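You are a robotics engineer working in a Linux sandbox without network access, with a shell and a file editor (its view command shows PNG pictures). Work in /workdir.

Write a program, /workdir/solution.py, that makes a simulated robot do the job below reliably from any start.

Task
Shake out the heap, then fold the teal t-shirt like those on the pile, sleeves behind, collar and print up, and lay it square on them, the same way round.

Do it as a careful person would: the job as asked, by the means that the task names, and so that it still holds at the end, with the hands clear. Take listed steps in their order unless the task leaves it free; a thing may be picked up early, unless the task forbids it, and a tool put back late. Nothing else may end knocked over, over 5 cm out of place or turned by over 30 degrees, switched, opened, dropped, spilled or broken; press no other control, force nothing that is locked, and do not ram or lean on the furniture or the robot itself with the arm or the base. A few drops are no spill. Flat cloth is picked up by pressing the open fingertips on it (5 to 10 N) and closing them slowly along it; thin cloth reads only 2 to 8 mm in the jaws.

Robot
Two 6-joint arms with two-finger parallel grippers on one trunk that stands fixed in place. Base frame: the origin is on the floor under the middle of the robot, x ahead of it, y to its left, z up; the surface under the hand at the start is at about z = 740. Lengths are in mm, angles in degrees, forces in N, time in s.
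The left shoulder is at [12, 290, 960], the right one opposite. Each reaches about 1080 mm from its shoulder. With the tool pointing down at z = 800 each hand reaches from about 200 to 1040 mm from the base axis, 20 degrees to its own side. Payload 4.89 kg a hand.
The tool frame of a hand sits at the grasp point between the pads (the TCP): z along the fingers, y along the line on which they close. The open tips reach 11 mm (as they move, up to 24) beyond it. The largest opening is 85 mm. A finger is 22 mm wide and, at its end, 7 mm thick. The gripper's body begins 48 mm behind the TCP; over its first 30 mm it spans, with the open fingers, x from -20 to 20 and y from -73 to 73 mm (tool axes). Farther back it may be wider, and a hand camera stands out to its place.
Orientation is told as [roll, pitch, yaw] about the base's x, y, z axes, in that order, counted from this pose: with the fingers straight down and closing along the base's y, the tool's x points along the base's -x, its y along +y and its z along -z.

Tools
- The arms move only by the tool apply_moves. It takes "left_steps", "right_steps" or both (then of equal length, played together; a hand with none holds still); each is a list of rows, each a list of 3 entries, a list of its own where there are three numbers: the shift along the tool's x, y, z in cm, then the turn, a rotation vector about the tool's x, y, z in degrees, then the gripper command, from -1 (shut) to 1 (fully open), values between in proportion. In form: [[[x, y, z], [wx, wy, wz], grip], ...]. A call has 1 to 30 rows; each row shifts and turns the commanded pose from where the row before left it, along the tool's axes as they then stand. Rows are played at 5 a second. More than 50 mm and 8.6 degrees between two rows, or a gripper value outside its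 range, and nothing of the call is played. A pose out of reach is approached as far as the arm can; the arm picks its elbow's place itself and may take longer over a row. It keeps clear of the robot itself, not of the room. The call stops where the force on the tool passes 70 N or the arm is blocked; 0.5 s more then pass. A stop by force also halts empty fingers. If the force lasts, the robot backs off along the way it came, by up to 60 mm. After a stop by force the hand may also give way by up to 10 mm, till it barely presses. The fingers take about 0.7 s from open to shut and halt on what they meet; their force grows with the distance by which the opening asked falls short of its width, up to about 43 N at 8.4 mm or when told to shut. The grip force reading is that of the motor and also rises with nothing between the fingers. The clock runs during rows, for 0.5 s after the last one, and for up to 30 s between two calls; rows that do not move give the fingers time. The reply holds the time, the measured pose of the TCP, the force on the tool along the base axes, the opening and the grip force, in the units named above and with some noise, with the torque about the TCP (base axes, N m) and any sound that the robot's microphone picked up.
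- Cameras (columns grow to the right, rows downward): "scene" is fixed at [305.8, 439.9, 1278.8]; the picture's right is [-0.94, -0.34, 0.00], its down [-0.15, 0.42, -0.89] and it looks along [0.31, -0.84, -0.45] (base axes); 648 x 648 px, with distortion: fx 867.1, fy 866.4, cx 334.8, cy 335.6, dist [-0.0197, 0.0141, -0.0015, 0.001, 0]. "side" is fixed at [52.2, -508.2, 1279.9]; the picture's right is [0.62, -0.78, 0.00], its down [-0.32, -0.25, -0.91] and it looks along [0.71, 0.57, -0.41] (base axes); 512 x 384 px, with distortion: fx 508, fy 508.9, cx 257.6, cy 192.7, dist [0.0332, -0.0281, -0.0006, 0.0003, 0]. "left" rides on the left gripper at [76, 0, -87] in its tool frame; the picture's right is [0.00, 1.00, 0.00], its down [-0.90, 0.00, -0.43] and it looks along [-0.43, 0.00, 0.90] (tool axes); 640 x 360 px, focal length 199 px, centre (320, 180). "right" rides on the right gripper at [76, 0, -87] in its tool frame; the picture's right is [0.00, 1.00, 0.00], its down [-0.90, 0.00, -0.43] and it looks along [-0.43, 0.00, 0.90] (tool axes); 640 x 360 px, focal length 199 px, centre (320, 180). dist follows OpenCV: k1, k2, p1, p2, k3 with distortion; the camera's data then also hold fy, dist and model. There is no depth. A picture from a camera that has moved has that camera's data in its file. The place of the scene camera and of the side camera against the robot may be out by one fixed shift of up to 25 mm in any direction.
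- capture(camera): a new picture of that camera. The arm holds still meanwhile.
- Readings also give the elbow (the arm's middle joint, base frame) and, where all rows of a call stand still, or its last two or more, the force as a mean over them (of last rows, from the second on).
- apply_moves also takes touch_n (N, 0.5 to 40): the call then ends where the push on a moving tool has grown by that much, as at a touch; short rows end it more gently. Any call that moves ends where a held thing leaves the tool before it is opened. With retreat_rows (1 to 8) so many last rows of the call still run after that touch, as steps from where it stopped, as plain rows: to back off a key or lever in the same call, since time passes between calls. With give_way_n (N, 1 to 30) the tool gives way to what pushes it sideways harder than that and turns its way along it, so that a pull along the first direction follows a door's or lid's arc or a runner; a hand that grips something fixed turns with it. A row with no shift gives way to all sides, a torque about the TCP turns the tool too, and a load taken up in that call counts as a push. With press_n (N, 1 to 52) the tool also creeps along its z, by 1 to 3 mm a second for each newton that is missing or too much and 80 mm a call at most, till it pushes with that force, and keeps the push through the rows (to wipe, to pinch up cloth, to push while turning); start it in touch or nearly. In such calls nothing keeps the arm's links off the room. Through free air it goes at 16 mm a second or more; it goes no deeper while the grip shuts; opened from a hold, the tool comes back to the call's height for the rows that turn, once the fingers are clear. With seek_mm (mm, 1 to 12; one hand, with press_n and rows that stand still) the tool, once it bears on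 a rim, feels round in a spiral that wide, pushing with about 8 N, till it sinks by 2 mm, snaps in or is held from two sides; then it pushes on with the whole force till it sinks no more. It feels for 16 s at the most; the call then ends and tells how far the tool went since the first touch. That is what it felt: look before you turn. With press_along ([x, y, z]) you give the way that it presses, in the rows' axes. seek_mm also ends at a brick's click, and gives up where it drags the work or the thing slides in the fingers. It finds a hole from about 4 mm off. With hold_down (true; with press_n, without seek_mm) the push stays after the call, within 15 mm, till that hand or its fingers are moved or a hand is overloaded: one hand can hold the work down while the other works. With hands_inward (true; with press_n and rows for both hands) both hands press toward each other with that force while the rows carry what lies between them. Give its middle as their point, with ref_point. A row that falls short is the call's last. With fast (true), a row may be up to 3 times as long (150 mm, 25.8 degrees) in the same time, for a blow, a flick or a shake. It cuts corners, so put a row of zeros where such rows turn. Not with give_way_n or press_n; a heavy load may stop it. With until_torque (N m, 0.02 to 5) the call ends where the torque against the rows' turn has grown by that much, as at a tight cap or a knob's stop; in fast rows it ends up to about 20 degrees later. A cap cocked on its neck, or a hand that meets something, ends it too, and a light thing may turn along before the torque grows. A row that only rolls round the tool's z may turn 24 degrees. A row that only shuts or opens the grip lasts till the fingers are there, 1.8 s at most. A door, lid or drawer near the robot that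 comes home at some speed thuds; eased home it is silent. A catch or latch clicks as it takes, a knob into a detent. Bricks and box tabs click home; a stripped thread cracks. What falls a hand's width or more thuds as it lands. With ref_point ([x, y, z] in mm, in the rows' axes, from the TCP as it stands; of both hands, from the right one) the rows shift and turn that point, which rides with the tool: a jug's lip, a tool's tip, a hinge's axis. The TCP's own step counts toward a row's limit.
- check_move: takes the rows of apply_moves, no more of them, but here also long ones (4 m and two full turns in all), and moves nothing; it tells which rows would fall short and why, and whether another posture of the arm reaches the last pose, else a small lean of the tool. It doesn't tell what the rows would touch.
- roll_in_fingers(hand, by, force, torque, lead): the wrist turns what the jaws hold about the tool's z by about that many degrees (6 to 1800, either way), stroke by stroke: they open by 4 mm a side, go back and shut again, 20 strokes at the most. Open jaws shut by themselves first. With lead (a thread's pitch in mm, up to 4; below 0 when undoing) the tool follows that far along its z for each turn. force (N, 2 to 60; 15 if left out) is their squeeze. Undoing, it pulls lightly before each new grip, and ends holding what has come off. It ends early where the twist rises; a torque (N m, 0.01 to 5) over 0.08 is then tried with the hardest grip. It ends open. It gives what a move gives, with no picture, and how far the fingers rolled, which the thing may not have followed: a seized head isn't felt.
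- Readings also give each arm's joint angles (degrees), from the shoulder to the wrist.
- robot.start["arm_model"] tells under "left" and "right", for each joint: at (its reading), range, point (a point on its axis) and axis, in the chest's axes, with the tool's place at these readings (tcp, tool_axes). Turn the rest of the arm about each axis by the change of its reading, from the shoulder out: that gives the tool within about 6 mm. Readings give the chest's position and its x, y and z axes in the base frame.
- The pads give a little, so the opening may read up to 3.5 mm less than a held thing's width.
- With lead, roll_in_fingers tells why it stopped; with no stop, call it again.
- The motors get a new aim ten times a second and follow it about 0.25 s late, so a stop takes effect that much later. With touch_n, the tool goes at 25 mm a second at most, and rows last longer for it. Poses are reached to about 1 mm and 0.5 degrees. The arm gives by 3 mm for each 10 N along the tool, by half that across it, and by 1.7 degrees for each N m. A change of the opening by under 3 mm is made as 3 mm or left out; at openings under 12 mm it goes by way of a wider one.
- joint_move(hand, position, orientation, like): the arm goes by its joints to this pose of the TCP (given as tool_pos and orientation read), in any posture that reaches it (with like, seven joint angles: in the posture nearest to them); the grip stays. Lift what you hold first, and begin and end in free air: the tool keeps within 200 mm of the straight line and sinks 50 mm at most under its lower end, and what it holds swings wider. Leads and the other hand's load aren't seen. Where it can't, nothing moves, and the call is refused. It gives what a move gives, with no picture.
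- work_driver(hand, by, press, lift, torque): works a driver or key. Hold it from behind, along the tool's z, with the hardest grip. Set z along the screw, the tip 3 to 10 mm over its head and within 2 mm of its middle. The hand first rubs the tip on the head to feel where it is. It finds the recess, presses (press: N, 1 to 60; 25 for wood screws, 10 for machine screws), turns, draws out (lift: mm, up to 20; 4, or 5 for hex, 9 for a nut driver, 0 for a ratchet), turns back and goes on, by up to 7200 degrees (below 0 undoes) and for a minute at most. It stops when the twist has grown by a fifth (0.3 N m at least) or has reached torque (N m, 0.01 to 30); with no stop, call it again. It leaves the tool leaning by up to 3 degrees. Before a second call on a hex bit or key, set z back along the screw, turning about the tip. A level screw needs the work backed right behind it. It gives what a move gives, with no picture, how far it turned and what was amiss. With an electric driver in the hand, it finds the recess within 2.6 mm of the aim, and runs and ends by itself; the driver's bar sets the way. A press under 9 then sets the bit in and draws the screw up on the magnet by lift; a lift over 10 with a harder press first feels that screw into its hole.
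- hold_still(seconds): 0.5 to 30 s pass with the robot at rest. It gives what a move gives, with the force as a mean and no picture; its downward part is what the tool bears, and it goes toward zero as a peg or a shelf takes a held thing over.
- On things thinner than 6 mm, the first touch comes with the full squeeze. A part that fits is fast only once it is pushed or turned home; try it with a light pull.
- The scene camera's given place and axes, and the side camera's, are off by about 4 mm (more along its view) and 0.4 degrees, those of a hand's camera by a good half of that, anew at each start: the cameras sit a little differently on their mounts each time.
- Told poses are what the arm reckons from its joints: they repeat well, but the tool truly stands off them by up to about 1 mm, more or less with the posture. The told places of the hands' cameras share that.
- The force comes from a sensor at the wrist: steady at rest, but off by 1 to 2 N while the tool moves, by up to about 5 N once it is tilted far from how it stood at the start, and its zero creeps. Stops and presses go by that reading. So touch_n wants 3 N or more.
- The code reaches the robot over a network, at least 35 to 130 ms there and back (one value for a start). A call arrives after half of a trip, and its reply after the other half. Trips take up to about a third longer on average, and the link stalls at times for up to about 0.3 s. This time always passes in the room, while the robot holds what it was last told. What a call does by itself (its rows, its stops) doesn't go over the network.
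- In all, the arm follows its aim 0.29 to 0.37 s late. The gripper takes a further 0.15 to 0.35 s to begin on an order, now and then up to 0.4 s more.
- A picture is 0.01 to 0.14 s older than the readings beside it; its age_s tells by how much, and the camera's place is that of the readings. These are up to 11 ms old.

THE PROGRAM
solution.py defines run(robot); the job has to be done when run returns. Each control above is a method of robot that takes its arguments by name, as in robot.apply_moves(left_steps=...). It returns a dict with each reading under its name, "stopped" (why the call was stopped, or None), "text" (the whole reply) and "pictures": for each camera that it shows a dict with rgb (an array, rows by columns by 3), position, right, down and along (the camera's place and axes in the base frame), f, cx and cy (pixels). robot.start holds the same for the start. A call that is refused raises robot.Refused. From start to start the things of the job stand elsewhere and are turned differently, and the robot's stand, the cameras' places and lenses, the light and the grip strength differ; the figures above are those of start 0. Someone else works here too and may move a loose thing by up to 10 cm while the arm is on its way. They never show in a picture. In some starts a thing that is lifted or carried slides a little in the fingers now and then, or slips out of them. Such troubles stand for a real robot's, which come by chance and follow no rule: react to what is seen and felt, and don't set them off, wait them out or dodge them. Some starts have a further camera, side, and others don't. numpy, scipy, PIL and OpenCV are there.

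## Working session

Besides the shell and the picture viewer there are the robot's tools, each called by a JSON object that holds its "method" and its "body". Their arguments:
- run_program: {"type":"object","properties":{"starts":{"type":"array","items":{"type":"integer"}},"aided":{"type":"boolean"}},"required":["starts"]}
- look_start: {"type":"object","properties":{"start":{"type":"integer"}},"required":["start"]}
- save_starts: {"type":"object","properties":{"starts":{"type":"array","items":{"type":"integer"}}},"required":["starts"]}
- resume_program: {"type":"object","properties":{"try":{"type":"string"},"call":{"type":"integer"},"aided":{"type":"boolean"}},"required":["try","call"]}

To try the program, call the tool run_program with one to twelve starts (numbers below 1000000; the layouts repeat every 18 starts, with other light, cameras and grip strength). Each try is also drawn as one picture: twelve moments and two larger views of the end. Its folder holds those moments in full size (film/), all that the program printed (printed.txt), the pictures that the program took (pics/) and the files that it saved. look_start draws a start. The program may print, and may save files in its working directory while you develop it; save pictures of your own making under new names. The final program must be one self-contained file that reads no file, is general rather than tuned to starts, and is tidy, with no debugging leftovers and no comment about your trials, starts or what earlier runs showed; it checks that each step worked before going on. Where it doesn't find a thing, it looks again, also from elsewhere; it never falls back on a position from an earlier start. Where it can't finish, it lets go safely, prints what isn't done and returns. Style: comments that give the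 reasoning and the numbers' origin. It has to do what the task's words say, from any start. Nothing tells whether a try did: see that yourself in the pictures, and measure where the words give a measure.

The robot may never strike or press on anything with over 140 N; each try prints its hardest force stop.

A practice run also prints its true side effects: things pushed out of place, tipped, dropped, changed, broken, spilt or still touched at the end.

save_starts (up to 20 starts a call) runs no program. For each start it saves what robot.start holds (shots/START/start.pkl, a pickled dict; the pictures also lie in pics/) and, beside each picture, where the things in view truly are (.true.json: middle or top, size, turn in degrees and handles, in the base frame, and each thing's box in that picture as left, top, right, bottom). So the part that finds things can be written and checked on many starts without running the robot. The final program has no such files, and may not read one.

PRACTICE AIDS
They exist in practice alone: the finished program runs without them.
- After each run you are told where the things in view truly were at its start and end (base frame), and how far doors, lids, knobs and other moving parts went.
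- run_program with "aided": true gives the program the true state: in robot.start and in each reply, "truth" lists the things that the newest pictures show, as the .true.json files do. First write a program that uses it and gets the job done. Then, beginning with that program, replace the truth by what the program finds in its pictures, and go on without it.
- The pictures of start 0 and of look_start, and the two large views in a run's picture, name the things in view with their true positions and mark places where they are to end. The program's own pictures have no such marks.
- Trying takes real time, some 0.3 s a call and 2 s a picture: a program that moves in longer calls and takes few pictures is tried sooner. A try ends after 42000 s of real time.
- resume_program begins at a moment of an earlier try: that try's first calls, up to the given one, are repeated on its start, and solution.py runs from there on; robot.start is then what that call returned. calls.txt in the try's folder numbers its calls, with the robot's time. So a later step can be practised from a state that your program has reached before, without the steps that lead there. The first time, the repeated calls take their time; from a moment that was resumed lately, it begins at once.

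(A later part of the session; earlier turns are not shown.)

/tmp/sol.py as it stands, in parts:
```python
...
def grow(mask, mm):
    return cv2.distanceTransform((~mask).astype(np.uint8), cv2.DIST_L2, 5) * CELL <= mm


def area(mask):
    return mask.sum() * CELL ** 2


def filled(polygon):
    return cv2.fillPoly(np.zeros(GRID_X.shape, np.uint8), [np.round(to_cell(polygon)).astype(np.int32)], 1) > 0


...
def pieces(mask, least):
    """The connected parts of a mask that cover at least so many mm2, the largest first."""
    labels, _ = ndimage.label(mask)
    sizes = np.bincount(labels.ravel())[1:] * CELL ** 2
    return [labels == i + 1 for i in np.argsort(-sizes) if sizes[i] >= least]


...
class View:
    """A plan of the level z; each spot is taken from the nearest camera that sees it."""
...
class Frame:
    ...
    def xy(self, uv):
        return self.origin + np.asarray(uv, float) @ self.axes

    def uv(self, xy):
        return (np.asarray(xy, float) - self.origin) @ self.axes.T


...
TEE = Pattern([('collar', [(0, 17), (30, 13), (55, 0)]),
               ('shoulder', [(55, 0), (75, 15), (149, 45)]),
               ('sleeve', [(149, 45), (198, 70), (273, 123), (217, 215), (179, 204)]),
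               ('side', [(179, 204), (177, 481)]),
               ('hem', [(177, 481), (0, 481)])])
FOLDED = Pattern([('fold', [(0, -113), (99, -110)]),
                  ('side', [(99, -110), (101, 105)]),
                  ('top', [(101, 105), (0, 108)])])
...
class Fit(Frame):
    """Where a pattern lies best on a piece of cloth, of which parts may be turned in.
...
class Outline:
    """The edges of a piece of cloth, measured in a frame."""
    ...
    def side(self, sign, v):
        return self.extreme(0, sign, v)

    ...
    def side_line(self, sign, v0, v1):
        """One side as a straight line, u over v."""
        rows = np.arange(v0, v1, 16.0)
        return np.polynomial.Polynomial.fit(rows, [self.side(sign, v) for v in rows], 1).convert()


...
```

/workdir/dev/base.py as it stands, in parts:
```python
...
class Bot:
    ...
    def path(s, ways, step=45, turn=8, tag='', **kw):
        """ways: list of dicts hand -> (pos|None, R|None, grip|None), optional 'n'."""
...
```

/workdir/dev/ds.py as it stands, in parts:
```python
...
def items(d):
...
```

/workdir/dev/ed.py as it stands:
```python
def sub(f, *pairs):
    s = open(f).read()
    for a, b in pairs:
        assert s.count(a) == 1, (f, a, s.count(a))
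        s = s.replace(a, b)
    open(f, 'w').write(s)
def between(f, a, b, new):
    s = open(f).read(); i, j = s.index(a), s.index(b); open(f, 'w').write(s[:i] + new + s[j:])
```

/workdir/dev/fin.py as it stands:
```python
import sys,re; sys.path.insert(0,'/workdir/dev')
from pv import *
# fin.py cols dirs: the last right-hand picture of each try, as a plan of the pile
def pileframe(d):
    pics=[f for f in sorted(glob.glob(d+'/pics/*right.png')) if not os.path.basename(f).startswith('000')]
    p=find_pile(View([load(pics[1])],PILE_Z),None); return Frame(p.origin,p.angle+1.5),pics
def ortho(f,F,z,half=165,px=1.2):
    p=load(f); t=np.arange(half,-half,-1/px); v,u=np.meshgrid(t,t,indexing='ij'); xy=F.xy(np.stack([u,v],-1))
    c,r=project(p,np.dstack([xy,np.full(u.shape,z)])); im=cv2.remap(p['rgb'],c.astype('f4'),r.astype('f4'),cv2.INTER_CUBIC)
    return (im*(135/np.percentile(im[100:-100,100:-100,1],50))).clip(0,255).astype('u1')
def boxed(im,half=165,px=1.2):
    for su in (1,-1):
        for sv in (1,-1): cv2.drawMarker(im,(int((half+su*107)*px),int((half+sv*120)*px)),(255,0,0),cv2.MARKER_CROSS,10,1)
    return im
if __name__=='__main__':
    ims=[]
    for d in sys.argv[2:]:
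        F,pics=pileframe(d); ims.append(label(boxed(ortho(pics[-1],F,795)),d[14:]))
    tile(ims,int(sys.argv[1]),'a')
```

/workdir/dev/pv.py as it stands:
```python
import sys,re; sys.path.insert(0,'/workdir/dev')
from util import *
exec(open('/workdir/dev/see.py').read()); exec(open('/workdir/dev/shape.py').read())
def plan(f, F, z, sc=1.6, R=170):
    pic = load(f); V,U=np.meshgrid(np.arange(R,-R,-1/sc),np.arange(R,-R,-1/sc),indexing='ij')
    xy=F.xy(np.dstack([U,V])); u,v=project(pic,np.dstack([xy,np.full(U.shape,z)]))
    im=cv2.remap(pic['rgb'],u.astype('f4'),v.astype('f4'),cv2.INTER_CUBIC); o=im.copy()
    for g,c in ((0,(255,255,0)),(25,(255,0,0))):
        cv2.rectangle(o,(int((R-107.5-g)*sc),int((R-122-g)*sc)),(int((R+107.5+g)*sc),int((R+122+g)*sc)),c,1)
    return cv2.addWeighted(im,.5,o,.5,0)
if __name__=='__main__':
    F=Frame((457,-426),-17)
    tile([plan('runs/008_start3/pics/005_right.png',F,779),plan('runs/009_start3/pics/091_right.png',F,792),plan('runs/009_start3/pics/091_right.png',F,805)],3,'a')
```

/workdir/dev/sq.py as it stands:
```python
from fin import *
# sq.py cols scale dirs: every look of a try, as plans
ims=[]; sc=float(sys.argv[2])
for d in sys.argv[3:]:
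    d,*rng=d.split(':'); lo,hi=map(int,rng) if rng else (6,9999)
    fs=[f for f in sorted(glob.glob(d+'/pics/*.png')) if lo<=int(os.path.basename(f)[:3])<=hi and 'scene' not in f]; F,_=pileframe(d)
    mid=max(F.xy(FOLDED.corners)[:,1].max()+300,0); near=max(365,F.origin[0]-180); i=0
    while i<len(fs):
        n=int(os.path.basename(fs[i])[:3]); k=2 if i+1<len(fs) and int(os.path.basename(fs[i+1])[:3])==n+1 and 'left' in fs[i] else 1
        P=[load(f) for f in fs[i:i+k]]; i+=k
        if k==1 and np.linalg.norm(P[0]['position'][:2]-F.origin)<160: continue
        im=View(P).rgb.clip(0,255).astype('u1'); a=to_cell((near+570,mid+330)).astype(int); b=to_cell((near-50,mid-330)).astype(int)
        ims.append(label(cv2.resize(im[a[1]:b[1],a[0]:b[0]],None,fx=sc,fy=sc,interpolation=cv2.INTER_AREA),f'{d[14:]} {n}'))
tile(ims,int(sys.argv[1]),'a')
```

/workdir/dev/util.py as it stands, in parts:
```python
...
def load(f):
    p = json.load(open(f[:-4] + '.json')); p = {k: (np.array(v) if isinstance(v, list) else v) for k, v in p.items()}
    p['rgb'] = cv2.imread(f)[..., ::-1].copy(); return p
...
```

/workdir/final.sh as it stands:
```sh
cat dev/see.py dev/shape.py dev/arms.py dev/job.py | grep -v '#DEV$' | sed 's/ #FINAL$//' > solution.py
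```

View /workdir/view/a.png

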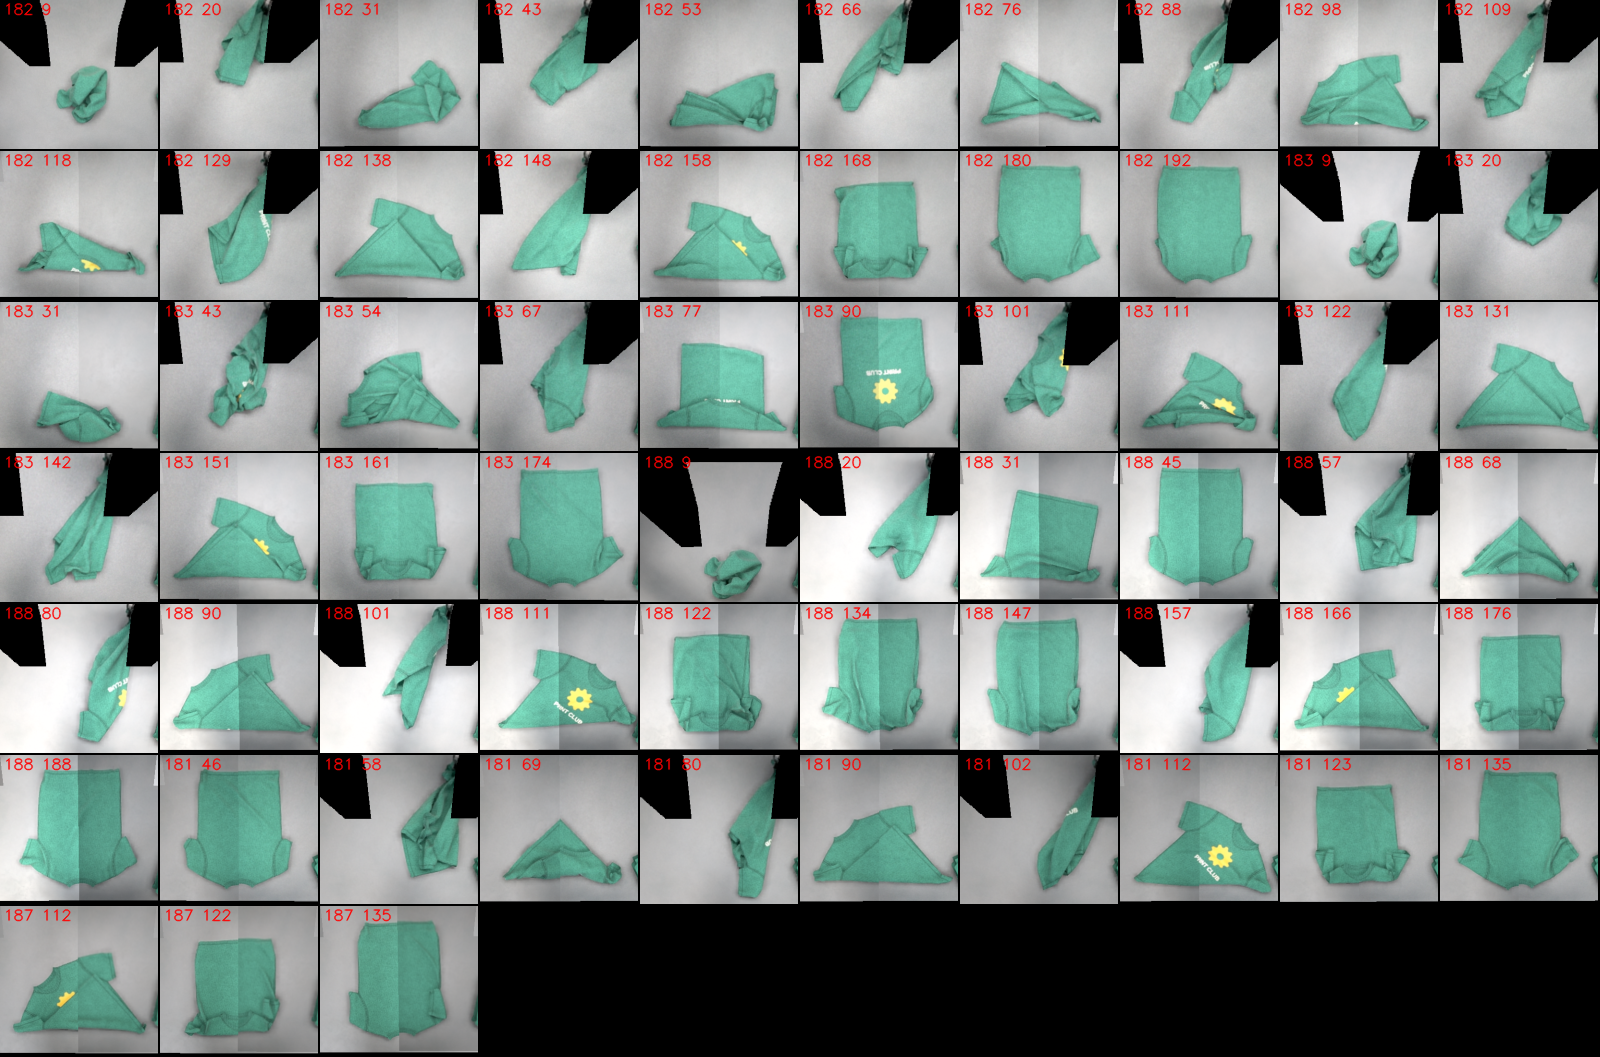

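```bash
cd /workdir; sh final.sh; python3 dev/lint.py; grep -n "DEV\|FINAL\|say(\|show(\|FORCE\|open(" solution.py; sed -n '/    def shading/,/^class Frame/p;/def spread/,/# ----- folding/p;/def inspect/,$p' solution.py; for d in runs/031_*; do grep -h "^free" $d/log.txt | tail -1 | cut -c1-170; done
```

```text
1059 lines
    def shading(self, region, fine, coarse):
        """By what share each spot of a region is brighter than those round it, in details of fine to coarse mm."""
        weight, field = region.astype(np.float32), np.zeros(region.shape)
        sums = np.dstack([np.log(self.rgb[..., 1] + 1) * weight, weight])
        spot, around = (np.divide(*cv2.GaussianBlur(sums, (0, 0), mm / CELL)[region].T) for mm in (fine, coarse))
        field[region] = spot - around
        return field

    def creasing(self, region):
        """By what share the brightness of the unprinted cloth in a region varies over 3 to 12 mm, a crease's size."""
        plain = region & ~grow(~self.teal, 8)
        return float(np.std(self.shading(plain, 3, 12)[plain]))


# ---------------------------------------------------------------------------------------------------------------
# Shapes: the outlines of the flat and of the folded shirt, and how they are found in a plan.

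class Frame:
    def spread(self, xy):
        """Looks and hangs the shirt by turns till it lies flat, print down, collar near. Returns its frame and mask."""
        # A heap is high, so it is looked at from right above, by the hand that then takes it.
        shoulder = self.arms.base['right']
        self.make_room()
        self.open_out(*loose_end(self.see_shirt(xy, 1030, ['right'], TABLE_Z + 4), shoulder))
        last = before_last = None         # what it has just been hung by
        for _ in range(14):
            mask = self.see_shirt((self.near + 260, self.middle))
            shirt, hem = Fit(mask, TEE), far_hem(mask)
            # Only collar and shoulders tell the heading for sure. With the sleeves' tips turned in, the flat shirt
            # covers 90 % of its pattern. Doubled over, it covers less than 75 % and may hide nearly all its print.
            turn, cover = abs(shirt.angle), area(mask) / TEE.area
            known = cover > 0.4 and np.mean(shirt.shares('collar')) * shirt.shares('shoulder')[0] > 0.3
            collar_far, single = known and turn > 115, known and cover > 0.75
            flat = known and cover > 0.86 and shirt.shares('hem')[0] > 0.4 and shirt.spill < 0.05
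            print_up = self.print_seen > (1500 if single else 40)
            if flat and last == 'hem' and turn < 20 and not print_up:
                return shirt, mask
            hem_in_vain, before_last = last == before_last == 'hem', last
            if collar_far and (print_up or last == 'sleeve'):
                self.hang_by_shoulders(mask, shirt)
                last = 'shoulders'
            elif collar_far or single and (print_up or turn > 45 or hem_in_vain):
                # Hanging it by the far edge would end with the print up, or doesn't help. It is opened out anew
                # from the sleeve that belongs in the right hand.
                s = 1 if print_up else -1
                self.open_out(onto_cloth(mask, shirt.xy((s * 255, 135))), shirt.angle + s * 80)
                last = 'sleeve'
            elif hem and not hem_in_vain:
                self.hang_by_hem(mask, *hem)
                last = 'hem'
            else:
                # An end that was held may be two, pinched together. The one that hung lowest is single.
                self.open_out(*loose_end(mask, shoulder, within=50))
                last = 'end'
        raise Trouble('the shirt does not come to lie flat')

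    # ----- folding
    def inspect(self, bare):
        """Returns where to take the fold of the top shirt, and that shirt's worst flaw as a share of what is allowed.

        Its edges don't show against the shirts under it, so it is judged by its print, which lies 100 mm from the
        fold and up to 160 mm from the collar's tips, and by the cloth outside the bare pile. Its edges and its width
        may be off by 25 mm, less the 2 mm that a drooping edge hides, its collar by as much, and cloth may stick out
        of it by 15 mm. On a smooth chest the brightness varies by 2 to 3.5 %, by the light; on a creased one by over 4.
        """
        pile = self.pile
        view, cloth = self.see_stack()
        gear = min(view.gears(), key=lambda xy: np.linalg.norm(xy - pile.origin), default=None)
        off, flaw = np.zeros(2), np.inf
        if gear is not None:
            off, outside = pile.uv(gear) - (0, 100 - HALF[1]), pile.uv(GRID[cloth & ~grow(bare, 3)])
            shift = max(*abs(off), (abs(outside) - HALF).max(initial=0))
            too_wide = np.ptp(pile.uv(GRID[cloth])[:, 0]) - 2 * HALF[0]
            # The print may be some mm off the shirt's middle, so that is taken halfway between it and the pile's.
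            u, v = (outside - pile.uv(gear) * (0.5, 1)).T
            sticking_out = np.max([abs(u) - HALF[0], v - 160], initial=0)
            chest = filled(Frame(gear, pile.angle).xy([(85, -60), (85, 65), (-85, 65), (-85, -60)]))
            flaw = max(shift / 23, too_wide / 21, sticking_out / 15, abs(neckline(view, pile)) / 25,
                       view.creasing(chest) / 0.04)
        # The fingers need the pile under them, so a fold that overhangs is taken at the pile's edge.
        return Frame(pile.xy(np.clip(off, (-15, 0), (15, 60)) - (0, HALF[1])), pile.angle + 180), flaw

    def stack(self, strip):
        """Lays the packet on the pile. If it doesn't lie neatly it is laid once more, which smooths and centres it."""
        self.locate_pile(self.pile.origin)            # it may have been moved meanwhile
        bare = self.see_stack()[1]
        fold = self.find_fold(strip)
        self.carried = True
        for floor in (TABLE_Z, PILE_Z):
            self.lay_on_pile(self.lift_by_fold(fold, floor))
            fold, flaw = self.inspect(bare)
            if flaw < 1:
                return
        raise Trouble('the shirt does not lie neatly on the pile')

    def fetch_back(self):
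        """Returns where the shirt lies after a mishap at the pile. If none of it is beside the pile, it is on top.

        It is then taken off by a light pinch of its top layer, from which it falls open.
        """
        for _ in range(3):
            mask = self.shirt_in(View(self.overview(), PILE_Z))
            if mask is not None:
                return GRID[mask].mean(0)
            self.make_room()
            self.grasp({'right': (self.pile.xy((0, 30)), 90)}, {'right': unit(180)}, 40, top=PILE_Z + 12)
            self.arms.move({'right': pose(z=PILE_Z + 440)}, step=60)      # till it hangs clear of the pile
            self.put_down()
        return self.search_shirt()

    def do(self):
        """One go at the whole job."""
        strip, mask = self.fold_sides(*self.spread(self.fetch_back() if self.carried else self.survey()))
        self.fold_half(strip, mask)
        self.stack(strip)


def run(robot):
    job = Job(robot)
    for _ in range(4):
        try:
            job.do()
            print('Done: the shirt lies folded on the pile.')
            return
        except Lost as lost:
            print(f'Not done: {lost}.')
            return
        except Trouble as trouble:
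            print(f'Mishap: {trouble}.')
            try:
                job.put_down()
            except Trouble as further:
                print(f'Mishap: {further}.')
    print('Not done: the shirt does not lie neatly folded on the pile.')
free [385. -27.] 2 cover 0.91 spill 0.00 collar:0.9/1.0 shoulder:0.7/0.9 sleeve:0.0/0.5 side:0.6/0.7 hem:0.7/0.8 print 0.0 known True hem (-1, 151) last hem
free [382. 203.] 1 cover 0.92 spill 0.00 collar:0.5/0.8 shoulder:1.0/1.0 sleeve:0.3/0.4 side:0.0/0.8 hem:0.6/0.9 print 0.0 known True hem (-3, 142) last hem
free [387.   9.] -2 cover 0.88 spill 0.00 collar:0.9/1.0 shoulder:0.7/1.0 sleeve:0.0/0.4 side:0.4/0.7 hem:0.8/0.8 print 0.0 known True hem (-2, 150) last hem
free [382.  -7.] 2 cover 0.93 spill 0.00 collar:0.8/1.0 shoulder:0.8/1.0 sleeve:0.3/0.6 side:0.0/0.9 hem:0.8/0.9 print 0.0 known True hem (1, 155) last hem
free [506.  -3.] -1 cover 0.91 spill 0.00 collar:0.9/1.0 shoulder:0.9/1.0 sleeve:0.1/0.2 side:0.5/0.8 hem:0.8/0.9 print 0.0 known True hem (-1, 162) last hem
free [386. 130.] 4 cover 0.88 spill 0.00 collar:0.6/0.6 shoulder:0.8/0.9 sleeve:0.2/0.3 side:0.0/0.9 hem:0.7/0.8 print 0.0 known True hem (1, 136) last hem
free [389. 160.] 3 cover 0.94 spill 0.00 collar:0.7/1.0 shoulder:0.9/1.0 sleeve:0.3/0.6 side:0.5/0.7 hem:0.6/0.9 print 0.0 known True hem (1, 151) last hem
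free [390.  89.] -2 cover 0.90 spill 0.00 collar:0.8/0.9 shoulder:0.7/0.9 sleeve:0.1/0.3 side:0.0/0.8 hem:0.8/0.9 print 0.0 known True hem (-2, 144) last hem
free [392.  11.] -2 cover 0.90 spill 0.00 collar:1.0/1.0 shoulder:0.4/1.0 sleeve:0.2/0.2 side:0.6/0.7 hem:0.8/0.9 print 0.0 known True hem (-1, 154) last hem
free [410. 110.] 2 cover 0.93 spill 0.00 collar:0.8/1.0 shoulder:0.9/0.9 sleeve:0.2/0.8 side:0.0/0.9 hem:0.9/0.9 print 0.0 known True hem (2, 158) last hem
free [392. 179.] -2 cover 0.89 spill 0.00 collar:0.9/1.0 shoulder:0.7/0.9 sleeve:0.0/0.3 side:0.3/0.9 hem:0.7/0.9 print 0.0 known True hem (-1, 159) last hem
free [456. 143.] -1 cover 0.88 spill 0.00 collar:0.9/1.0 shoulder:0.9/1.0 sleeve:0.1/0.4 side:0.0/0.9 hem:0.7/0.9 print 0.0 known True hem (0, 146) last hem
```

```bash
cd /workdir; cp solution.py dev/final_032.py
```

```text
(no output)
```

{"method": "run_program", "body": {"starts": [199,200,202,203,205,206,208,210,212,213,214,215]}}

```text
start 199: the program ran to its end; ended at 168 s after 80 calls; force stops 0; side effects: none; picture: runs/032_start199/film.png
truly, at the start (base frame, mm): teal t-shirt middle [505.0, 48.0, 775.0], its own corners (two of the hem, then the upper outer ends) [[516.0, -16.0, 741.0], [481.0, 44.0, 741.0], [536.0, 150.0, 741.0], [547.0, 64.0, 741.0]], the middle of its top edge [529.0, 60.0, 816.0], 17% lying open; folded teal t-shirt middle [428.0, -237.0, 771.0], turned -68.0 degrees; folded teal t-shirt middle [437.0, -227.0, 750.0], turned -71.0 degrees
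truly, at the end (base frame, mm): teal t-shirt middle [425.0, -238.0, 795.0], its own corners (two of the hem, then the upper outer ends) [[505.0, -159.0, 789.0], [546.0, -251.0, 792.0], [479.0, -291.0, 792.0], [451.0, -181.0, 796.0]], the middle of its top edge [529.0, -185.0, 783.0], 27% lying open; folded teal t-shirt middle [428.0, -237.0, 771.0], turned -68.0 degrees; folded teal t-shirt middle [437.0, -227.0, 750.0], turned -71.0 degrees
Done: the shirt lies folded on the pile.

start 200: the program ran to its end; ended at 162 s after 80 calls; force stops 0; side effects: none; picture: runs/032_start200/film.png
truly, at the start (base frame, mm): teal t-shirt middle [544.0, -23.0, 775.0], its own corners (two of the hem, then the upper outer ends) [[576.0, -80.0, 741.0], [523.0, -34.0, 741.0], [541.0, 84.0, 741.0], [579.0, 7.0, 741.0]], the middle of its top edge [564.0, -4.0, 816.0], 17% lying open; folded teal t-shirt middle [474.0, -446.0, 771.0], turned -76.0 degrees; folded teal t-shirt middle [484.0, -433.0, 750.0], turned -79.0 degrees
truly, at the end (base frame, mm): teal t-shirt middle [463.0, -444.0, 795.0], its own corners (two of the hem, then the upper outer ends) [[558.0, -363.0, 792.0], [579.0, -473.0, 789.0], [515.0, -505.0, 791.0], [483.0, -399.0, 801.0]], the middle of its top edge [585.0, -404.0, 781.0], 27% lying open; folded teal t-shirt middle [474.0, -446.0, 771.0], turned -76.0 degrees; folded teal t-shirt middle [484.0, -433.0, 750.0], turned -79.0 degrees
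Done: the shirt lies folded on the pile.

start 202: the program ran to its end; ended at 162 s after 80 calls; force stops 0; side effects: none; picture: runs/032_start202/film.png
truly, at the start (base frame, mm): teal t-shirt middle [745.0, -224.0, 775.0], its own corners (two of the hem, then the upper outer ends) [[771.0, -284.0, 741.0], [723.0, -233.0, 741.0], [753.0, -118.0, 741.0], [783.0, -199.0, 741.0]], the middle of its top edge [766.0, -207.0, 816.0], 17% lying open; folded teal t-shirt middle [664.0, -522.0, 771.0], turned -80.0 degrees; folded teal t-shirt middle [675.0, -510.0, 750.0], turned -82.0 degrees
truly, at the end (base frame, mm): teal t-shirt middle [660.0, -520.0, 796.0], its own corners (two of the hem, then the upper outer ends) [[760.0, -440.0, 785.0], [768.0, -577.0, 788.0], [701.0, -580.0, 792.0], [699.0, -488.0, 789.0]], the middle of its top edge [778.0, -483.0, 783.0], 28% lying open; folded teal t-shirt middle [664.0, -522.0, 771.0], turned -80.0 degrees; folded teal t-shirt middle [675.0, -510.0, 750.0], turned -82.0 degrees
Done: the shirt lies folded on the pile.

start 203: the program ran to its end; ended at 159 s after 80 calls; force stops 0; side effects: none; picture: runs/032_start203/film.png
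truly, at the start (base frame, mm): teal t-shirt middle [670.0, 117.0, 775.0], its own corners (two of the hem, then the upper outer ends) [[703.0, 61.0, 741.0], [649.0, 104.0, 741.0], [665.0, 223.0, 741.0], [705.0, 147.0, 741.0]], the middle of its top edge [689.0, 136.0, 816.0], 17% lying open; folded teal t-shirt middle [617.0, -282.0, 771.0], turned -91.0 degrees; folded teal t-shirt middle [625.0, -280.0, 750.0], turned -94.0 degrees
truly, at the end (base frame, mm): teal t-shirt middle [621.0, -278.0, 795.0], its own corners (two of the hem, then the upper outer ends) [[720.0, -215.0, 785.0], [712.0, -341.0, 787.0], [660.0, -311.0, 786.0], [656.0, -233.0, 805.0]], the middle of its top edge [745.0, -275.0, 769.0], 28% lying open; folded teal t-shirt middle [617.0, -282.0, 771.0], turned -91.0 degrees; folded teal t-shirt middle [625.0, -280.0, 750.0], turned -94.0 degrees
Done: the shirt lies folded on the pile.

start 205: the program ran to its end; ended at 150 s after 80 calls; force stops 0; side effects: none; picture: runs/032_start205/film.png
truly, at the start (base frame, mm): teal t-shirt middle [509.0, 85.0, 775.0], its own corners (two of the hem, then the upper outer ends) [[530.0, 23.0, 741.0], [486.0, 77.0, 741.0], [524.0, 190.0, 741.0], [548.0, 107.0, 741.0]], the middle of its top edge [531.0, 100.0, 816.0], 17% lying open; folded teal t-shirt middle [525.0, -284.0, 771.0], turned -105.0 degrees; folded teal t-shirt middle [535.0, -285.0, 750.0], turned -108.0 degrees
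truly, at the end (base frame, mm): teal t-shirt middle [524.0, -286.0, 797.0], its own corners (two of the hem, then the upper outer ends) [[635.0, -269.0, 796.0], [592.0, -361.0, 794.0], [542.0, -345.0, 791.0], [575.0, -242.0, 791.0]], the middle of its top edge [635.0, -311.0, 784.0], 26% lying open; folded teal t-shirt middle [525.0, -284.0, 771.0], turned -105.0 degrees; folded teal t-shirt middle [535.0, -285.0, 750.0], turned -108.0 degrees
Done: the shirt lies folded on the pile.

start 206: the program ran to its end; ended at 672 s after 314 calls; force stops 0; side effects: none; picture: runs/032_start206/film.png
truly, at the start (base frame, mm): teal t-shirt middle [428.0, 118.0, 775.0], its own corners (two of the hem, then the upper outer ends) [[425.0, 52.0, 741.0], [403.0, 119.0, 741.0], [481.0, 210.0, 741.0], [473.0, 124.0, 741.0]], the middle of its top edge [454.0, 123.0, 816.0], 17% lying open; folded teal t-shirt middle [438.0, -255.0, 771.0], turned -112.0 degrees; folded teal t-shirt middle [448.0, -252.0, 750.0], turned -114.0 degrees; spiral vase middle [983.0, 520.0, 775.0], turned 90.0 degrees; spiral vase middle [968.0, 615.0, 797.0], turned 90.0 degrees
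truly, at the end (base frame, mm): teal t-shirt middle [435.0, -254.0, 796.0], its own corners (two of the hem, then the upper outer ends) [[561.0, -235.0, 783.0], [515.0, -340.0, 790.0], [462.0, -253.0, 786.0], [470.0, -288.0, 792.0]], the middle of its top edge [544.0, -299.0, 783.0], 27% lying open; folded teal t-shirt middle [438.0, -255.0, 771.0], turned -112.0 degrees; folded teal t-shirt middle [448.0, -252.0, 750.0], turned -114.0 degrees
Mishap: the shirt does not come to lie flat.
Done: the shirt lies folded on the pile.

start 208: the program ran to its end; ended at 148 s after 80 calls; force stops 0; side effects: none; picture: runs/032_start208/film.png
truly, at the start (base frame, mm): teal t-shirt middle [585.0, 129.0, 775.0], its own corners (two of the hem, then the upper outer ends) [[629.0, 81.0, 741.0], [567.0, 112.0, 741.0], [556.0, 231.0, 741.0], [611.0, 165.0, 741.0]], the middle of its top edge [599.0, 152.0, 816.0], 17% lying open; folded teal t-shirt middle [499.0, -312.0, 771.0], turned -87.0 degrees; folded teal t-shirt middle [510.0, -305.0, 750.0], turned -89.0 degrees
truly, at the end (base frame, mm): teal t-shirt middle [491.0, -305.0, 796.0], its own corners (two of the hem, then the upper outer ends) [[599.0, -215.0, 792.0], [597.0, -369.0, 795.0], [535.0, -372.0, 794.0], [511.0, -285.0, 788.0]], the middle of its top edge [610.0, -280.0, 783.0], 27% lying open; folded teal t-shirt middle [499.0, -312.0, 771.0], turned -87.0 degrees; folded teal t-shirt middle [510.0, -305.0, 750.0], turned -89.0 degrees
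Done: the shirt lies folded on the pile.

start 210: the program ran to its end; ended at 156 s after 80 calls; force stops 0; side effects: none; picture: runs/032_start210/film.png
truly, at the start (base frame, mm): teal t-shirt middle [601.0, -35.0, 775.0], its own corners (two of the hem, then the upper outer ends) [[617.0, -98.0, 741.0], [578.0, -41.0, 741.0], [625.0, 68.0, 741.0], [642.0, -16.0, 741.0]], the middle of its top edge [625.0, -22.0, 816.0], 17% lying open; folded teal t-shirt middle [563.0, -320.0, 771.0], turned -93.0 degrees; folded teal t-shirt middle [572.0, -320.0, 750.0], turned -96.0 degrees
truly, at the end (base frame, mm): teal t-shirt middle [556.0, -321.0, 797.0], its own corners (two of the hem, then the upper outer ends) [[668.0, -272.0, 790.0], [655.0, -391.0, 789.0], [592.0, -364.0, 790.0], [598.0, -276.0, 803.0]], the middle of its top edge [675.0, -333.0, 783.0], 27% lying open; folded teal t-shirt middle [563.0, -320.0, 771.0], turned -93.0 degrees; folded teal t-shirt middle [572.0, -320.0, 750.0], turned -96.0 degrees
Done: the shirt lies folded on the pile.

start 212: the program ran to its end; ended at 164 s after 80 calls; force stops 0; side effects: none; picture: runs/032_start212/film.png
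truly, at the start (base frame, mm): teal t-shirt middle [616.0, 13.0, 775.0], its own corners (two of the hem, then the upper outer ends) [[646.0, -45.0, 741.0], [594.0, 2.0, 741.0], [617.0, 119.0, 741.0], [652.0, 40.0, 741.0]], the middle of its top edge [636.0, 31.0, 816.0], 17% lying open; folded teal t-shirt middle [486.0, -269.0, 771.0], turned -77.0 degrees; folded teal t-shirt middle [496.0, -256.0, 750.0], turned -80.0 degrees
truly, at the end (base frame, mm): teal t-shirt middle [472.0, -268.0, 795.0], its own corners (two of the hem, then the upper outer ends) [[571.0, -206.0, 786.0], [576.0, -326.0, 787.0], [510.0, -325.0, 790.0], [498.0, -215.0, 791.0]], the middle of its top edge [593.0, -236.0, 783.0], 27% lying open; folded teal t-shirt middle [486.0, -269.0, 771.0], turned -77.0 degrees; folded teal t-shirt middle [496.0, -256.0, 750.0], turned -80.0 degrees
Done: the shirt lies folded on the pile.

start 213: the program ran to its end; ended at 159 s after 80 calls; force stops 0; side effects: none; picture: runs/032_start213/film.png
truly, at the start (base frame, mm): teal t-shirt middle [529.0, -60.0, 775.0], its own corners (two of the hem, then the upper outer ends) [[560.0, -117.0, 741.0], [507.0, -71.0, 741.0], [526.0, 47.0, 741.0], [564.0, -31.0, 741.0]], the middle of its top edge [548.0, -41.0, 816.0], 17% lying open; folded teal t-shirt middle [422.0, -386.0, 771.0], turned -89.0 degrees; folded teal t-shirt middle [431.0, -382.0, 750.0], turned -91.0 degrees
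truly, at the end (base frame, mm): teal t-shirt middle [418.0, -390.0, 796.0], its own corners (two of the hem, then the upper outer ends) [[519.0, -337.0, 788.0], [512.0, -437.0, 789.0], [451.0, -453.0, 796.0], [462.0, -335.0, 800.0]], the middle of its top edge [543.0, -376.0, 778.0], 28% lying open; folded teal t-shirt middle [422.0, -386.0, 771.0], turned -89.0 degrees; folded teal t-shirt middle [431.0, -382.0, 750.0], turned -91.0 degrees
Done: the shirt lies folded on the pile.

start 214: the program ran to its end; ended at 157 s after 80 calls; force stops 0; side effects: none; picture: runs/032_start214/film.png
truly, at the start (base frame, mm): teal t-shirt middle [605.0, 70.0, 775.0], its own corners (two of the hem, then the upper outer ends) [[610.0, 5.0, 741.0], [580.0, 68.0, 741.0], [646.0, 168.0, 741.0], [649.0, 82.0, 741.0]], the middle of its top edge [630.0, 79.0, 816.0], 17% lying open; folded teal t-shirt middle [565.0, -291.0, 771.0], turned -60.0 degrees; folded teal t-shirt middle [571.0, -283.0, 750.0], turned -63.0 degrees
truly, at the end (base frame, mm): teal t-shirt middle [556.0, -293.0, 795.0], its own corners (two of the hem, then the upper outer ends) [[629.0, -213.0, 791.0], [680.0, -301.0, 787.0], [621.0, -332.0, 793.0], [547.0, -265.0, 792.0]], the middle of its top edge [660.0, -222.0, 782.0], 28% lying open; folded teal t-shirt middle [565.0, -291.0, 771.0], turned -60.0 degrees; folded teal t-shirt middle [571.0, -283.0, 750.0], turned -63.0 degrees
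Done: the shirt lies folded on the pile.

start 215: the program ran to its end; ended at 163 s after 80 calls; force stops 0; side effects: none; picture: runs/032_start215/film.png
truly, at the start (base frame, mm): teal t-shirt middle [731.0, 17.0, 775.0], its own corners (two of the hem, then the upper outer ends) [[744.0, -47.0, 741.0], [707.0, 13.0, 741.0], [761.0, 119.0, 741.0], [773.0, 34.0, 741.0]], the middle of its top edge [755.0, 29.0, 816.0], 17% lying open; folded teal t-shirt middle [666.0, -290.0, 771.0], turned -82.0 degrees; folded teal t-shirt middle [678.0, -279.0, 750.0], turned -85.0 degrees
truly, at the end (base frame, mm): teal t-shirt middle [656.0, -293.0, 794.0], its own corners (two of the hem, then the upper outer ends) [[758.0, -246.0, 796.0], [769.0, -330.0, 795.0], [695.0, -337.0, 791.0], [683.0, -225.0, 792.0]], the middle of its top edge [776.0, -279.0, 788.0], 27% lying open; folded teal t-shirt middle [666.0, -290.0, 771.0], turned -82.0 degrees; folded teal t-shirt middle [678.0, -279.0, 750.0], turned -85.0 degrees
Done: the shirt lies folded on the pile.
```

```bash
cd /workdir; python3 dev/fl.py runs/032_*; python3 - <<'E'
import numpy as np
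T={199:((425,-238),(529,-185),(428,-237),-68),200:((463,-444),(585,-404),(474,-446),-76),202:((660,-520),(778,-483),(664,-522),-80),203:((621,-278),(745,-275),(617,-282),-91),205:((524,-286),(635,-311),(525,-284),-105),206:((435,-254),(544,-299),(438,-255),-112),208:((491,-305),(610,-280),(499,-312),-87),210:((556,-321),(675,-333),(563,-320),-93),212:((472,-268),(593,-236),(486,-269),-77),213:((418,-390),(543,-376),(422,-386),-89),214:((556,-293),(660,-222),(565,-291),-60),215:((656,-293),(776,-279),(666,-290),-82)}
for k,(m,n,p,a) in T.items():
    h=np.radians(a+90); A=np.array([[-np.sin(h),np.cos(h)],[np.cos(h),np.sin(h)]])
    print(k,'middle uv',(A@(np.subtract(m,p))).round(),'neck u vs pile',(A@np.subtract(n,p))[0].round(),'vs packet',(A@np.subtract(n,m))[0].round())
E
python3 dev/sq.py 10 0.48 runs/032_start206; cp view/a.png view/b.png; python3 dev/fin.py 4 runs/032_*
```

```text
032_start199 102 off [ 5. -1.] shift 0.21 out 0.12 crease 0.66 | u 106 -101 v 115 -120 size [208. 236.]  
032_start200 103 off [14. -0.] shift 0.57 out 0.49 crease 0.66 | u 105 -100 v 113 -125 size [205. 238.]  
032_start202 102 off [15.  5.] shift 0.61 out 1.22 crease 0.49 | u 111 -110 v 114 -123 size [221. 237.]  
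032_start203 103 off [11. 20.] shift 0.80 out 0.80 crease 0.52 | u 113 -108 v 121 -114 size [220. 235.]  
032_start205 101 off [3. 5.] shift 0.21 out 0.27 crease 0.55 | u 103 -107 v 111 -117 size [211. 228.]  
032_start206 361 off [2. 3.] shift 0.28 out 0.31 crease 1.25 | u 114 -107 v 109 -119 size [221. 228.]  
032_start208 101 off [13. -2.] shift 0.52 out 0.51 crease 0.93 | u 115 -102 v 110 -123 size [216. 233.]  
032_start210 103 off [-0. -2.] shift 0.26 out 0.42 crease 0.53 | u 103 -113 v 109 -119 size [216. 228.]  
032_start212 103 off [ 4. -4.] shift 0.24 out 0.12 crease 0.90 | u 107 -101 v 112 -124 size [208. 236.]  
032_start213 101 off [5. 6.] shift 0.26 out 0.77 crease 0.79 | u 106 -102 v 114 -123 size [208. 237.]  
032_start214 102 off [11.  3.] shift 0.44 out 0.60 crease 0.67 | u 107 -105 v 115 -122 size [212. 238.]  
032_start215 101 off [-0. -8.] shift 0.31 out 0.18 crease 0.46 | u 98 -110 v 107 -125 size [208. 231.]  
199 middle uv [ 0. -3.] neck u vs pile 10.0 vs packet 10.0
200 middle uv [  5. -10.] neck u vs pile 14.0 vs packet 9.0
202 middle uv [ 3. -4.] neck u vs pile 19.0 vs packet 16.0
203 middle uv [4. 4.] neck u vs pile 9.0 vs packet 5.0
205 middle uv [-2. -0.] neck u vs pile 2.0 vs packet 5.0
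206 middle uv [-0. -3.] neck u vs pile -1.0 vs packet -1.0
208 middle uv [ 7. -8.] neck u vs pile 26.0 vs packet 19.0
210 middle uv [-1. -7.] neck u vs pile -7.0 vs packet -6.0
212 middle uv [  4. -13.] neck u vs pile 8.0 vs packet 4.0
213 middle uv [-4. -4.] neck u vs pile 8.0 vs packet 12.0
214 middle uv [ 3. -9.] neck u vs pile 12.0 vs packet 9.0
215 middle uv [ -2. -10.] neck u vs pile -4.0 vs packet -3.0
```

View /workdir/view/a.png

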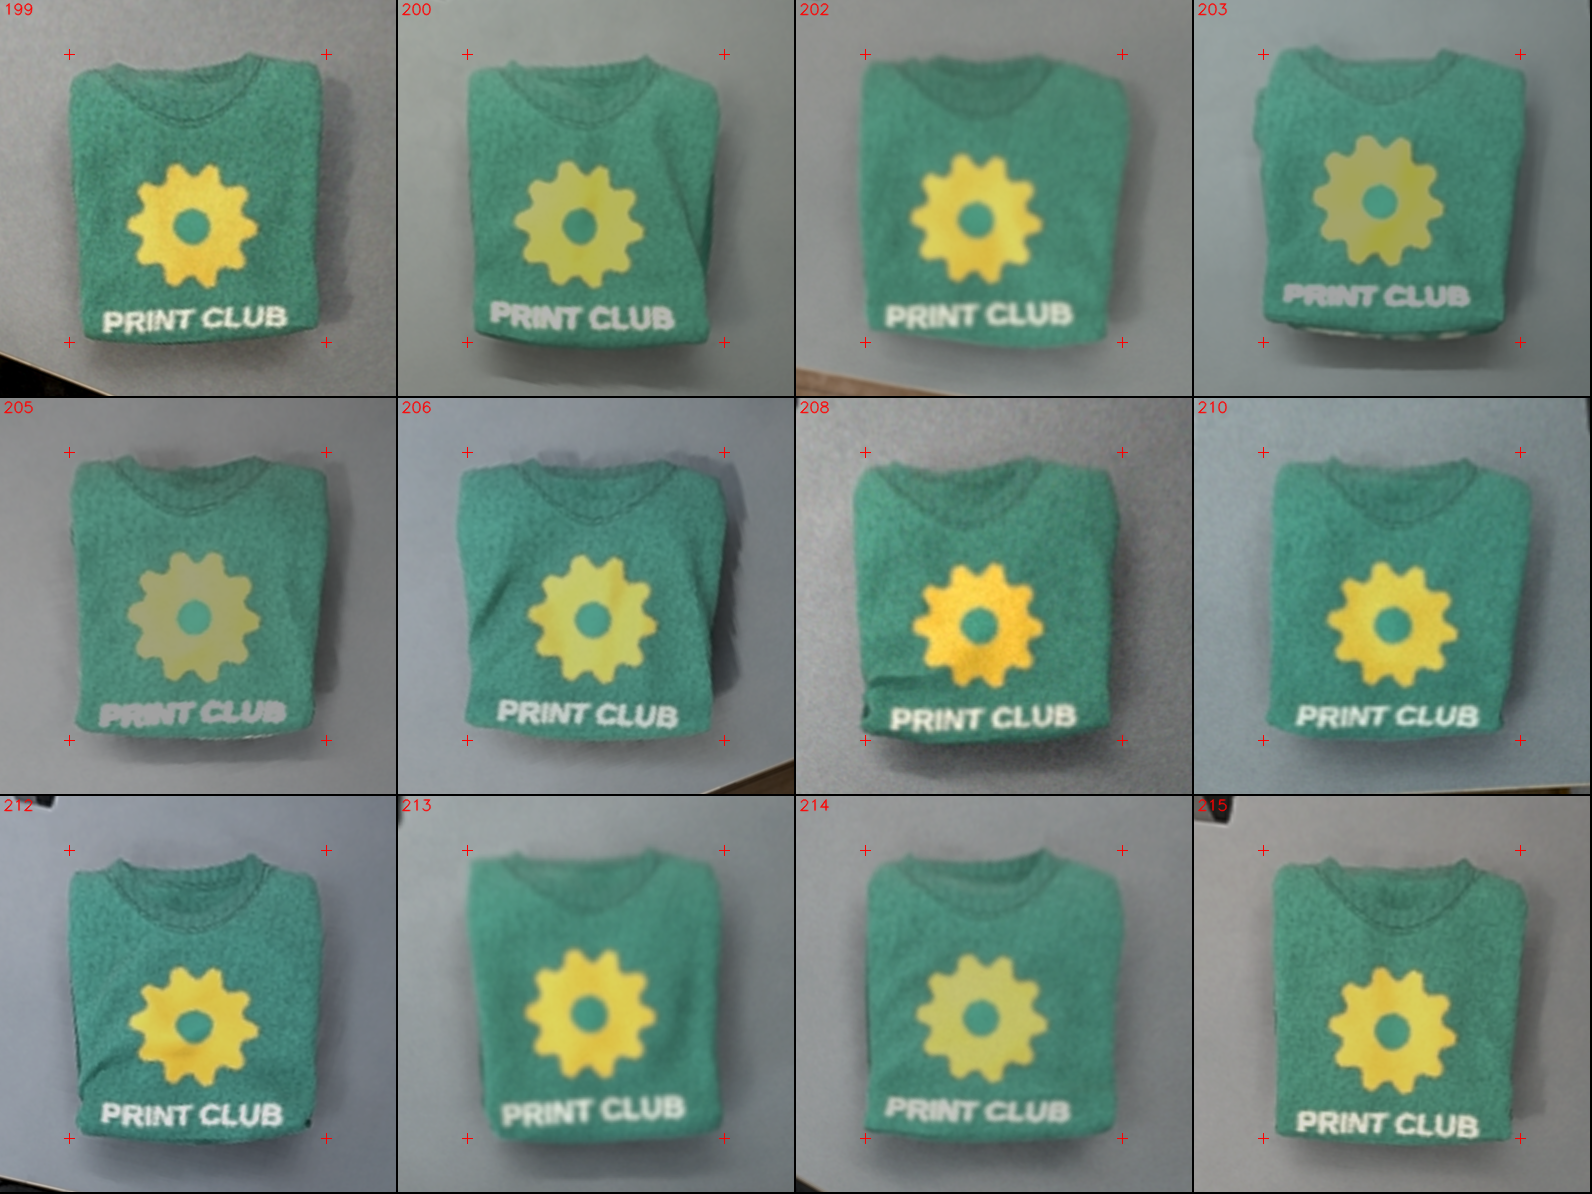

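View /workdir/view/b.png

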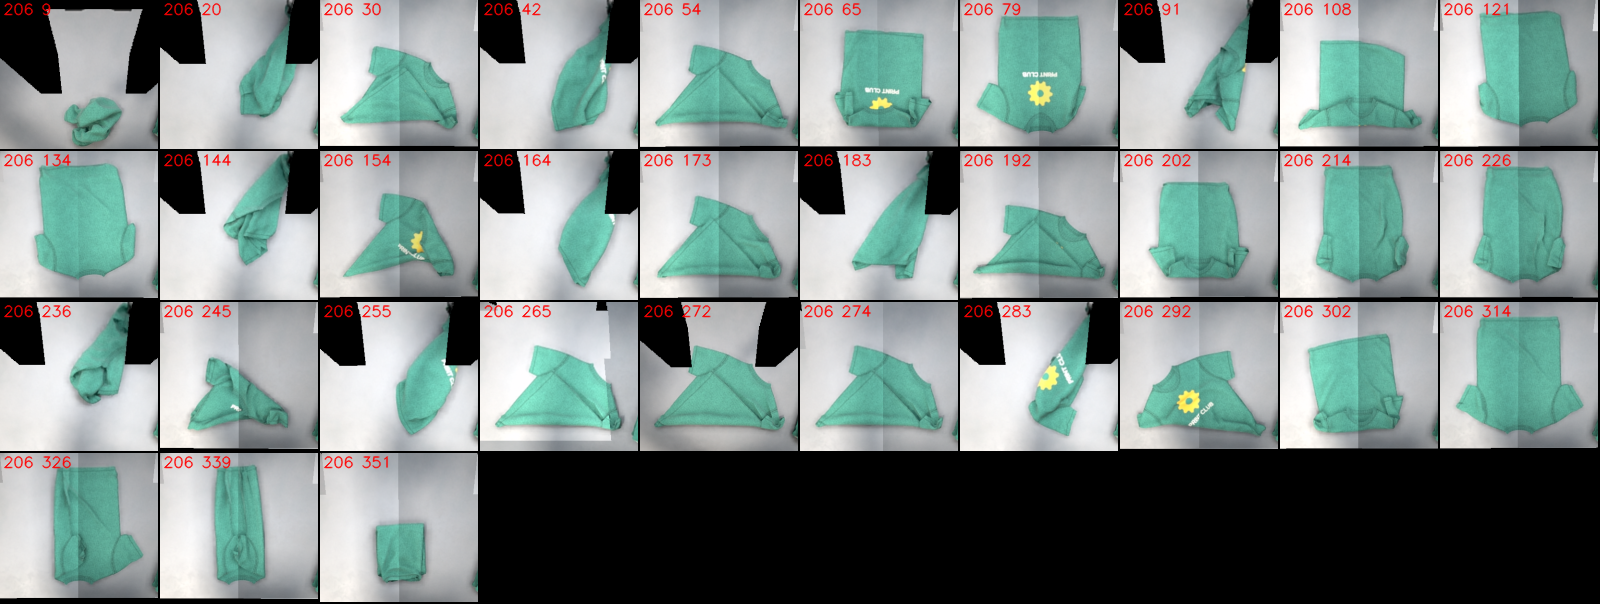

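```bash
cd /workdir; cat > dev/cs.py <<'E'
from fin import *
from multiprocessing import Pool
class Trouble(Exception): pass
def one(d):
    fs=[f for f in sorted(glob.glob(d+'/pics/*.png')) if 12<=int(os.path.basename(f)[:3]) and 'scene' not in f]; F,_=pileframe(d)
    L=[(a,b) for a,b in zip(fs,fs[1:]) if 'left' in a and 'right' in b and int(os.path.basename(b)[:3])==int(os.path.basename(a)[:3])+1]
    M=[pieces(View([load(f) for f in p],745).cloth&~grow(filled(F.xy(FOLDED.corners)),35),4000)[0] for p in L[-4:-1]]
    s=Fit(M[0],TEE); out=[]
    for m in M:
        o=Outline(m,s); tips=[]
        for sg in (1,-1):
            c=o.uv[(abs(o.uv[:,0]-sg*55)<28)]; tips.append(c[c[:,1]<c[:,1].min()+4,0].mean())
        out.append(np.mean(tips))
    o0=Outline(M[0],s); cen=(o0.side_line(1,250,440)+o0.side_line(-1,250,440))/2
    return d[5:],np.r_[out,cen(250),[(o.side(1,v)+o.side(-1,v))/2-out[2] for v in (50,135,240,440)],o.side(1,135)-out[2],o.side(-1,135)-out[2]]
if __name__=='__main__':
    R=Pool(6).map(one,sys.argv[1:]); print('collar u flat/one/strip, body centre, strip centre vs collar at 50 135 240 440, edges')
    for n,r in R: print(n,r.round().astype(int))
    print(np.mean([r for _,r in R],0).round(1),np.std([r for _,r in R],0).round(1))
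E
python3 dev/cs.py runs/030_* runs/032_*
```

```text
multiprocessing.pool.RemoteTraceback: 
"""
Traceback (most recent call last):
  File "/workdir/dev/cs.py", line 15, in one
    return d[5:],np.r_[out,cen(250),[(o.side(1,v)+o.side(-1,v))/2-out[2] for v in (50,135,240,440)],o.side(1,135)-out[2],o.side(-1,135)-out[2]]
                                      ~~~~~~^^^^^
  File "<string>", line 132, in side
  File "<string>", line 128, in extreme
NameError: name 'Trouble' is not defined
"""

The above exception was the direct cause of the following exception:

Traceback (most recent call last):
  File "/workdir/dev/cs.py", line 17, in <module>
    R=Pool(6).map(one,sys.argv[1:]); print('collar u flat/one/strip, body centre, strip centre vs collar at 50 135 240 440, edges')
NameError: name 'Trouble' is not defined
```

```bash
cd /workdir; python3 - <<'E'
import sys; sys.path.insert(0,'dev')
from ed import *
sub('dev/cs.py',("for p in L[-4:-1]]\n","for p in L[-6:]]\n    M=[[m for m in M if lo<area(m)/TEE.area<hi][-1] for lo,hi in ((.85,2),(.62,.85),(.38,.62))]\n"))
E
python3 dev/cs.py runs/030_* runs/032_* 2>&1 | tail -28
```

```text
collar u flat/one/strip, body centre, strip centre vs collar at 50 135 240 440, edges
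030_start162 [   5    9    0    0   -9   -6   -3   -3   93 -105]
030_start163 [   2    9  -14    1   -9   -5    0    1   95 -105]
030_start165 [ -4   4  -9  -1  -2  -1   3  13  95 -96]
030_start167 [ -1   1 -25   9  12  16  19  27 113 -81]
030_start168 [   3    8   -1    0   -9   -8   -6   -5   91 -107]
030_start171 [  0   6  -5   0  -2   0   1   0  98 -98]
030_start172 [  4  11  -3   0  -2  -3   0   4  93 -99]
030_start173 [ -1   8  -4   1   1   1   5   9  98 -96]
030_start174 [ -3   1 -12   3  12  13  17  26 108 -82]
030_start175 [  3   8  -4  -1  -2  -2   0   6  95 -99]
030_start178 [   5   14    6    0  -10   -9   -9   -6   90 -108]
030_start179 [ -7  -3  -8  -1   7   6  11  18 105 -93]
032_start199 [   2    7   -4    0   -5   -4   -1    3   93 -101]
032_start200 [   3   11   -2    1  -10   -9   -5   -1   88 -106]
032_start202 [  11   22   14    1  -19  -18  -19  -15   81 -117]
032_start203 [  11   21   13   -1  -18  -16  -15  -15   85 -116]
032_start205 [   8   16    5    2   -9   -7   -6   -6   89 -103]
032_start206 [ -1   3  -8   1   1   3   7  13 103 -97]
032_start208 [  14   21   11    1  -14  -14  -17  -27   87 -115]
032_start210 [  0   4  -9   1   3   5   9  15 101 -91]
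032_start212 [   0    8   -2    0   -5   -5   -3    4   93 -103]
032_start213 [   4   11   -2    1   -9   -7   -5   -1   90 -104]
032_start214 [   2   15    6    0  -14  -14  -14  -10   85 -113]
032_start215 [  -1    4   -4   -1   -4   -2   -1    3   96 -100]
[   2.5    9.2   -2.6    0.6   -4.7   -3.5   -1.4    2.3   94.5 -101.4] [ 4.8  6.4  8.7  2.   8.1  8.2  9.6 12.4  7.5  9.2]
```

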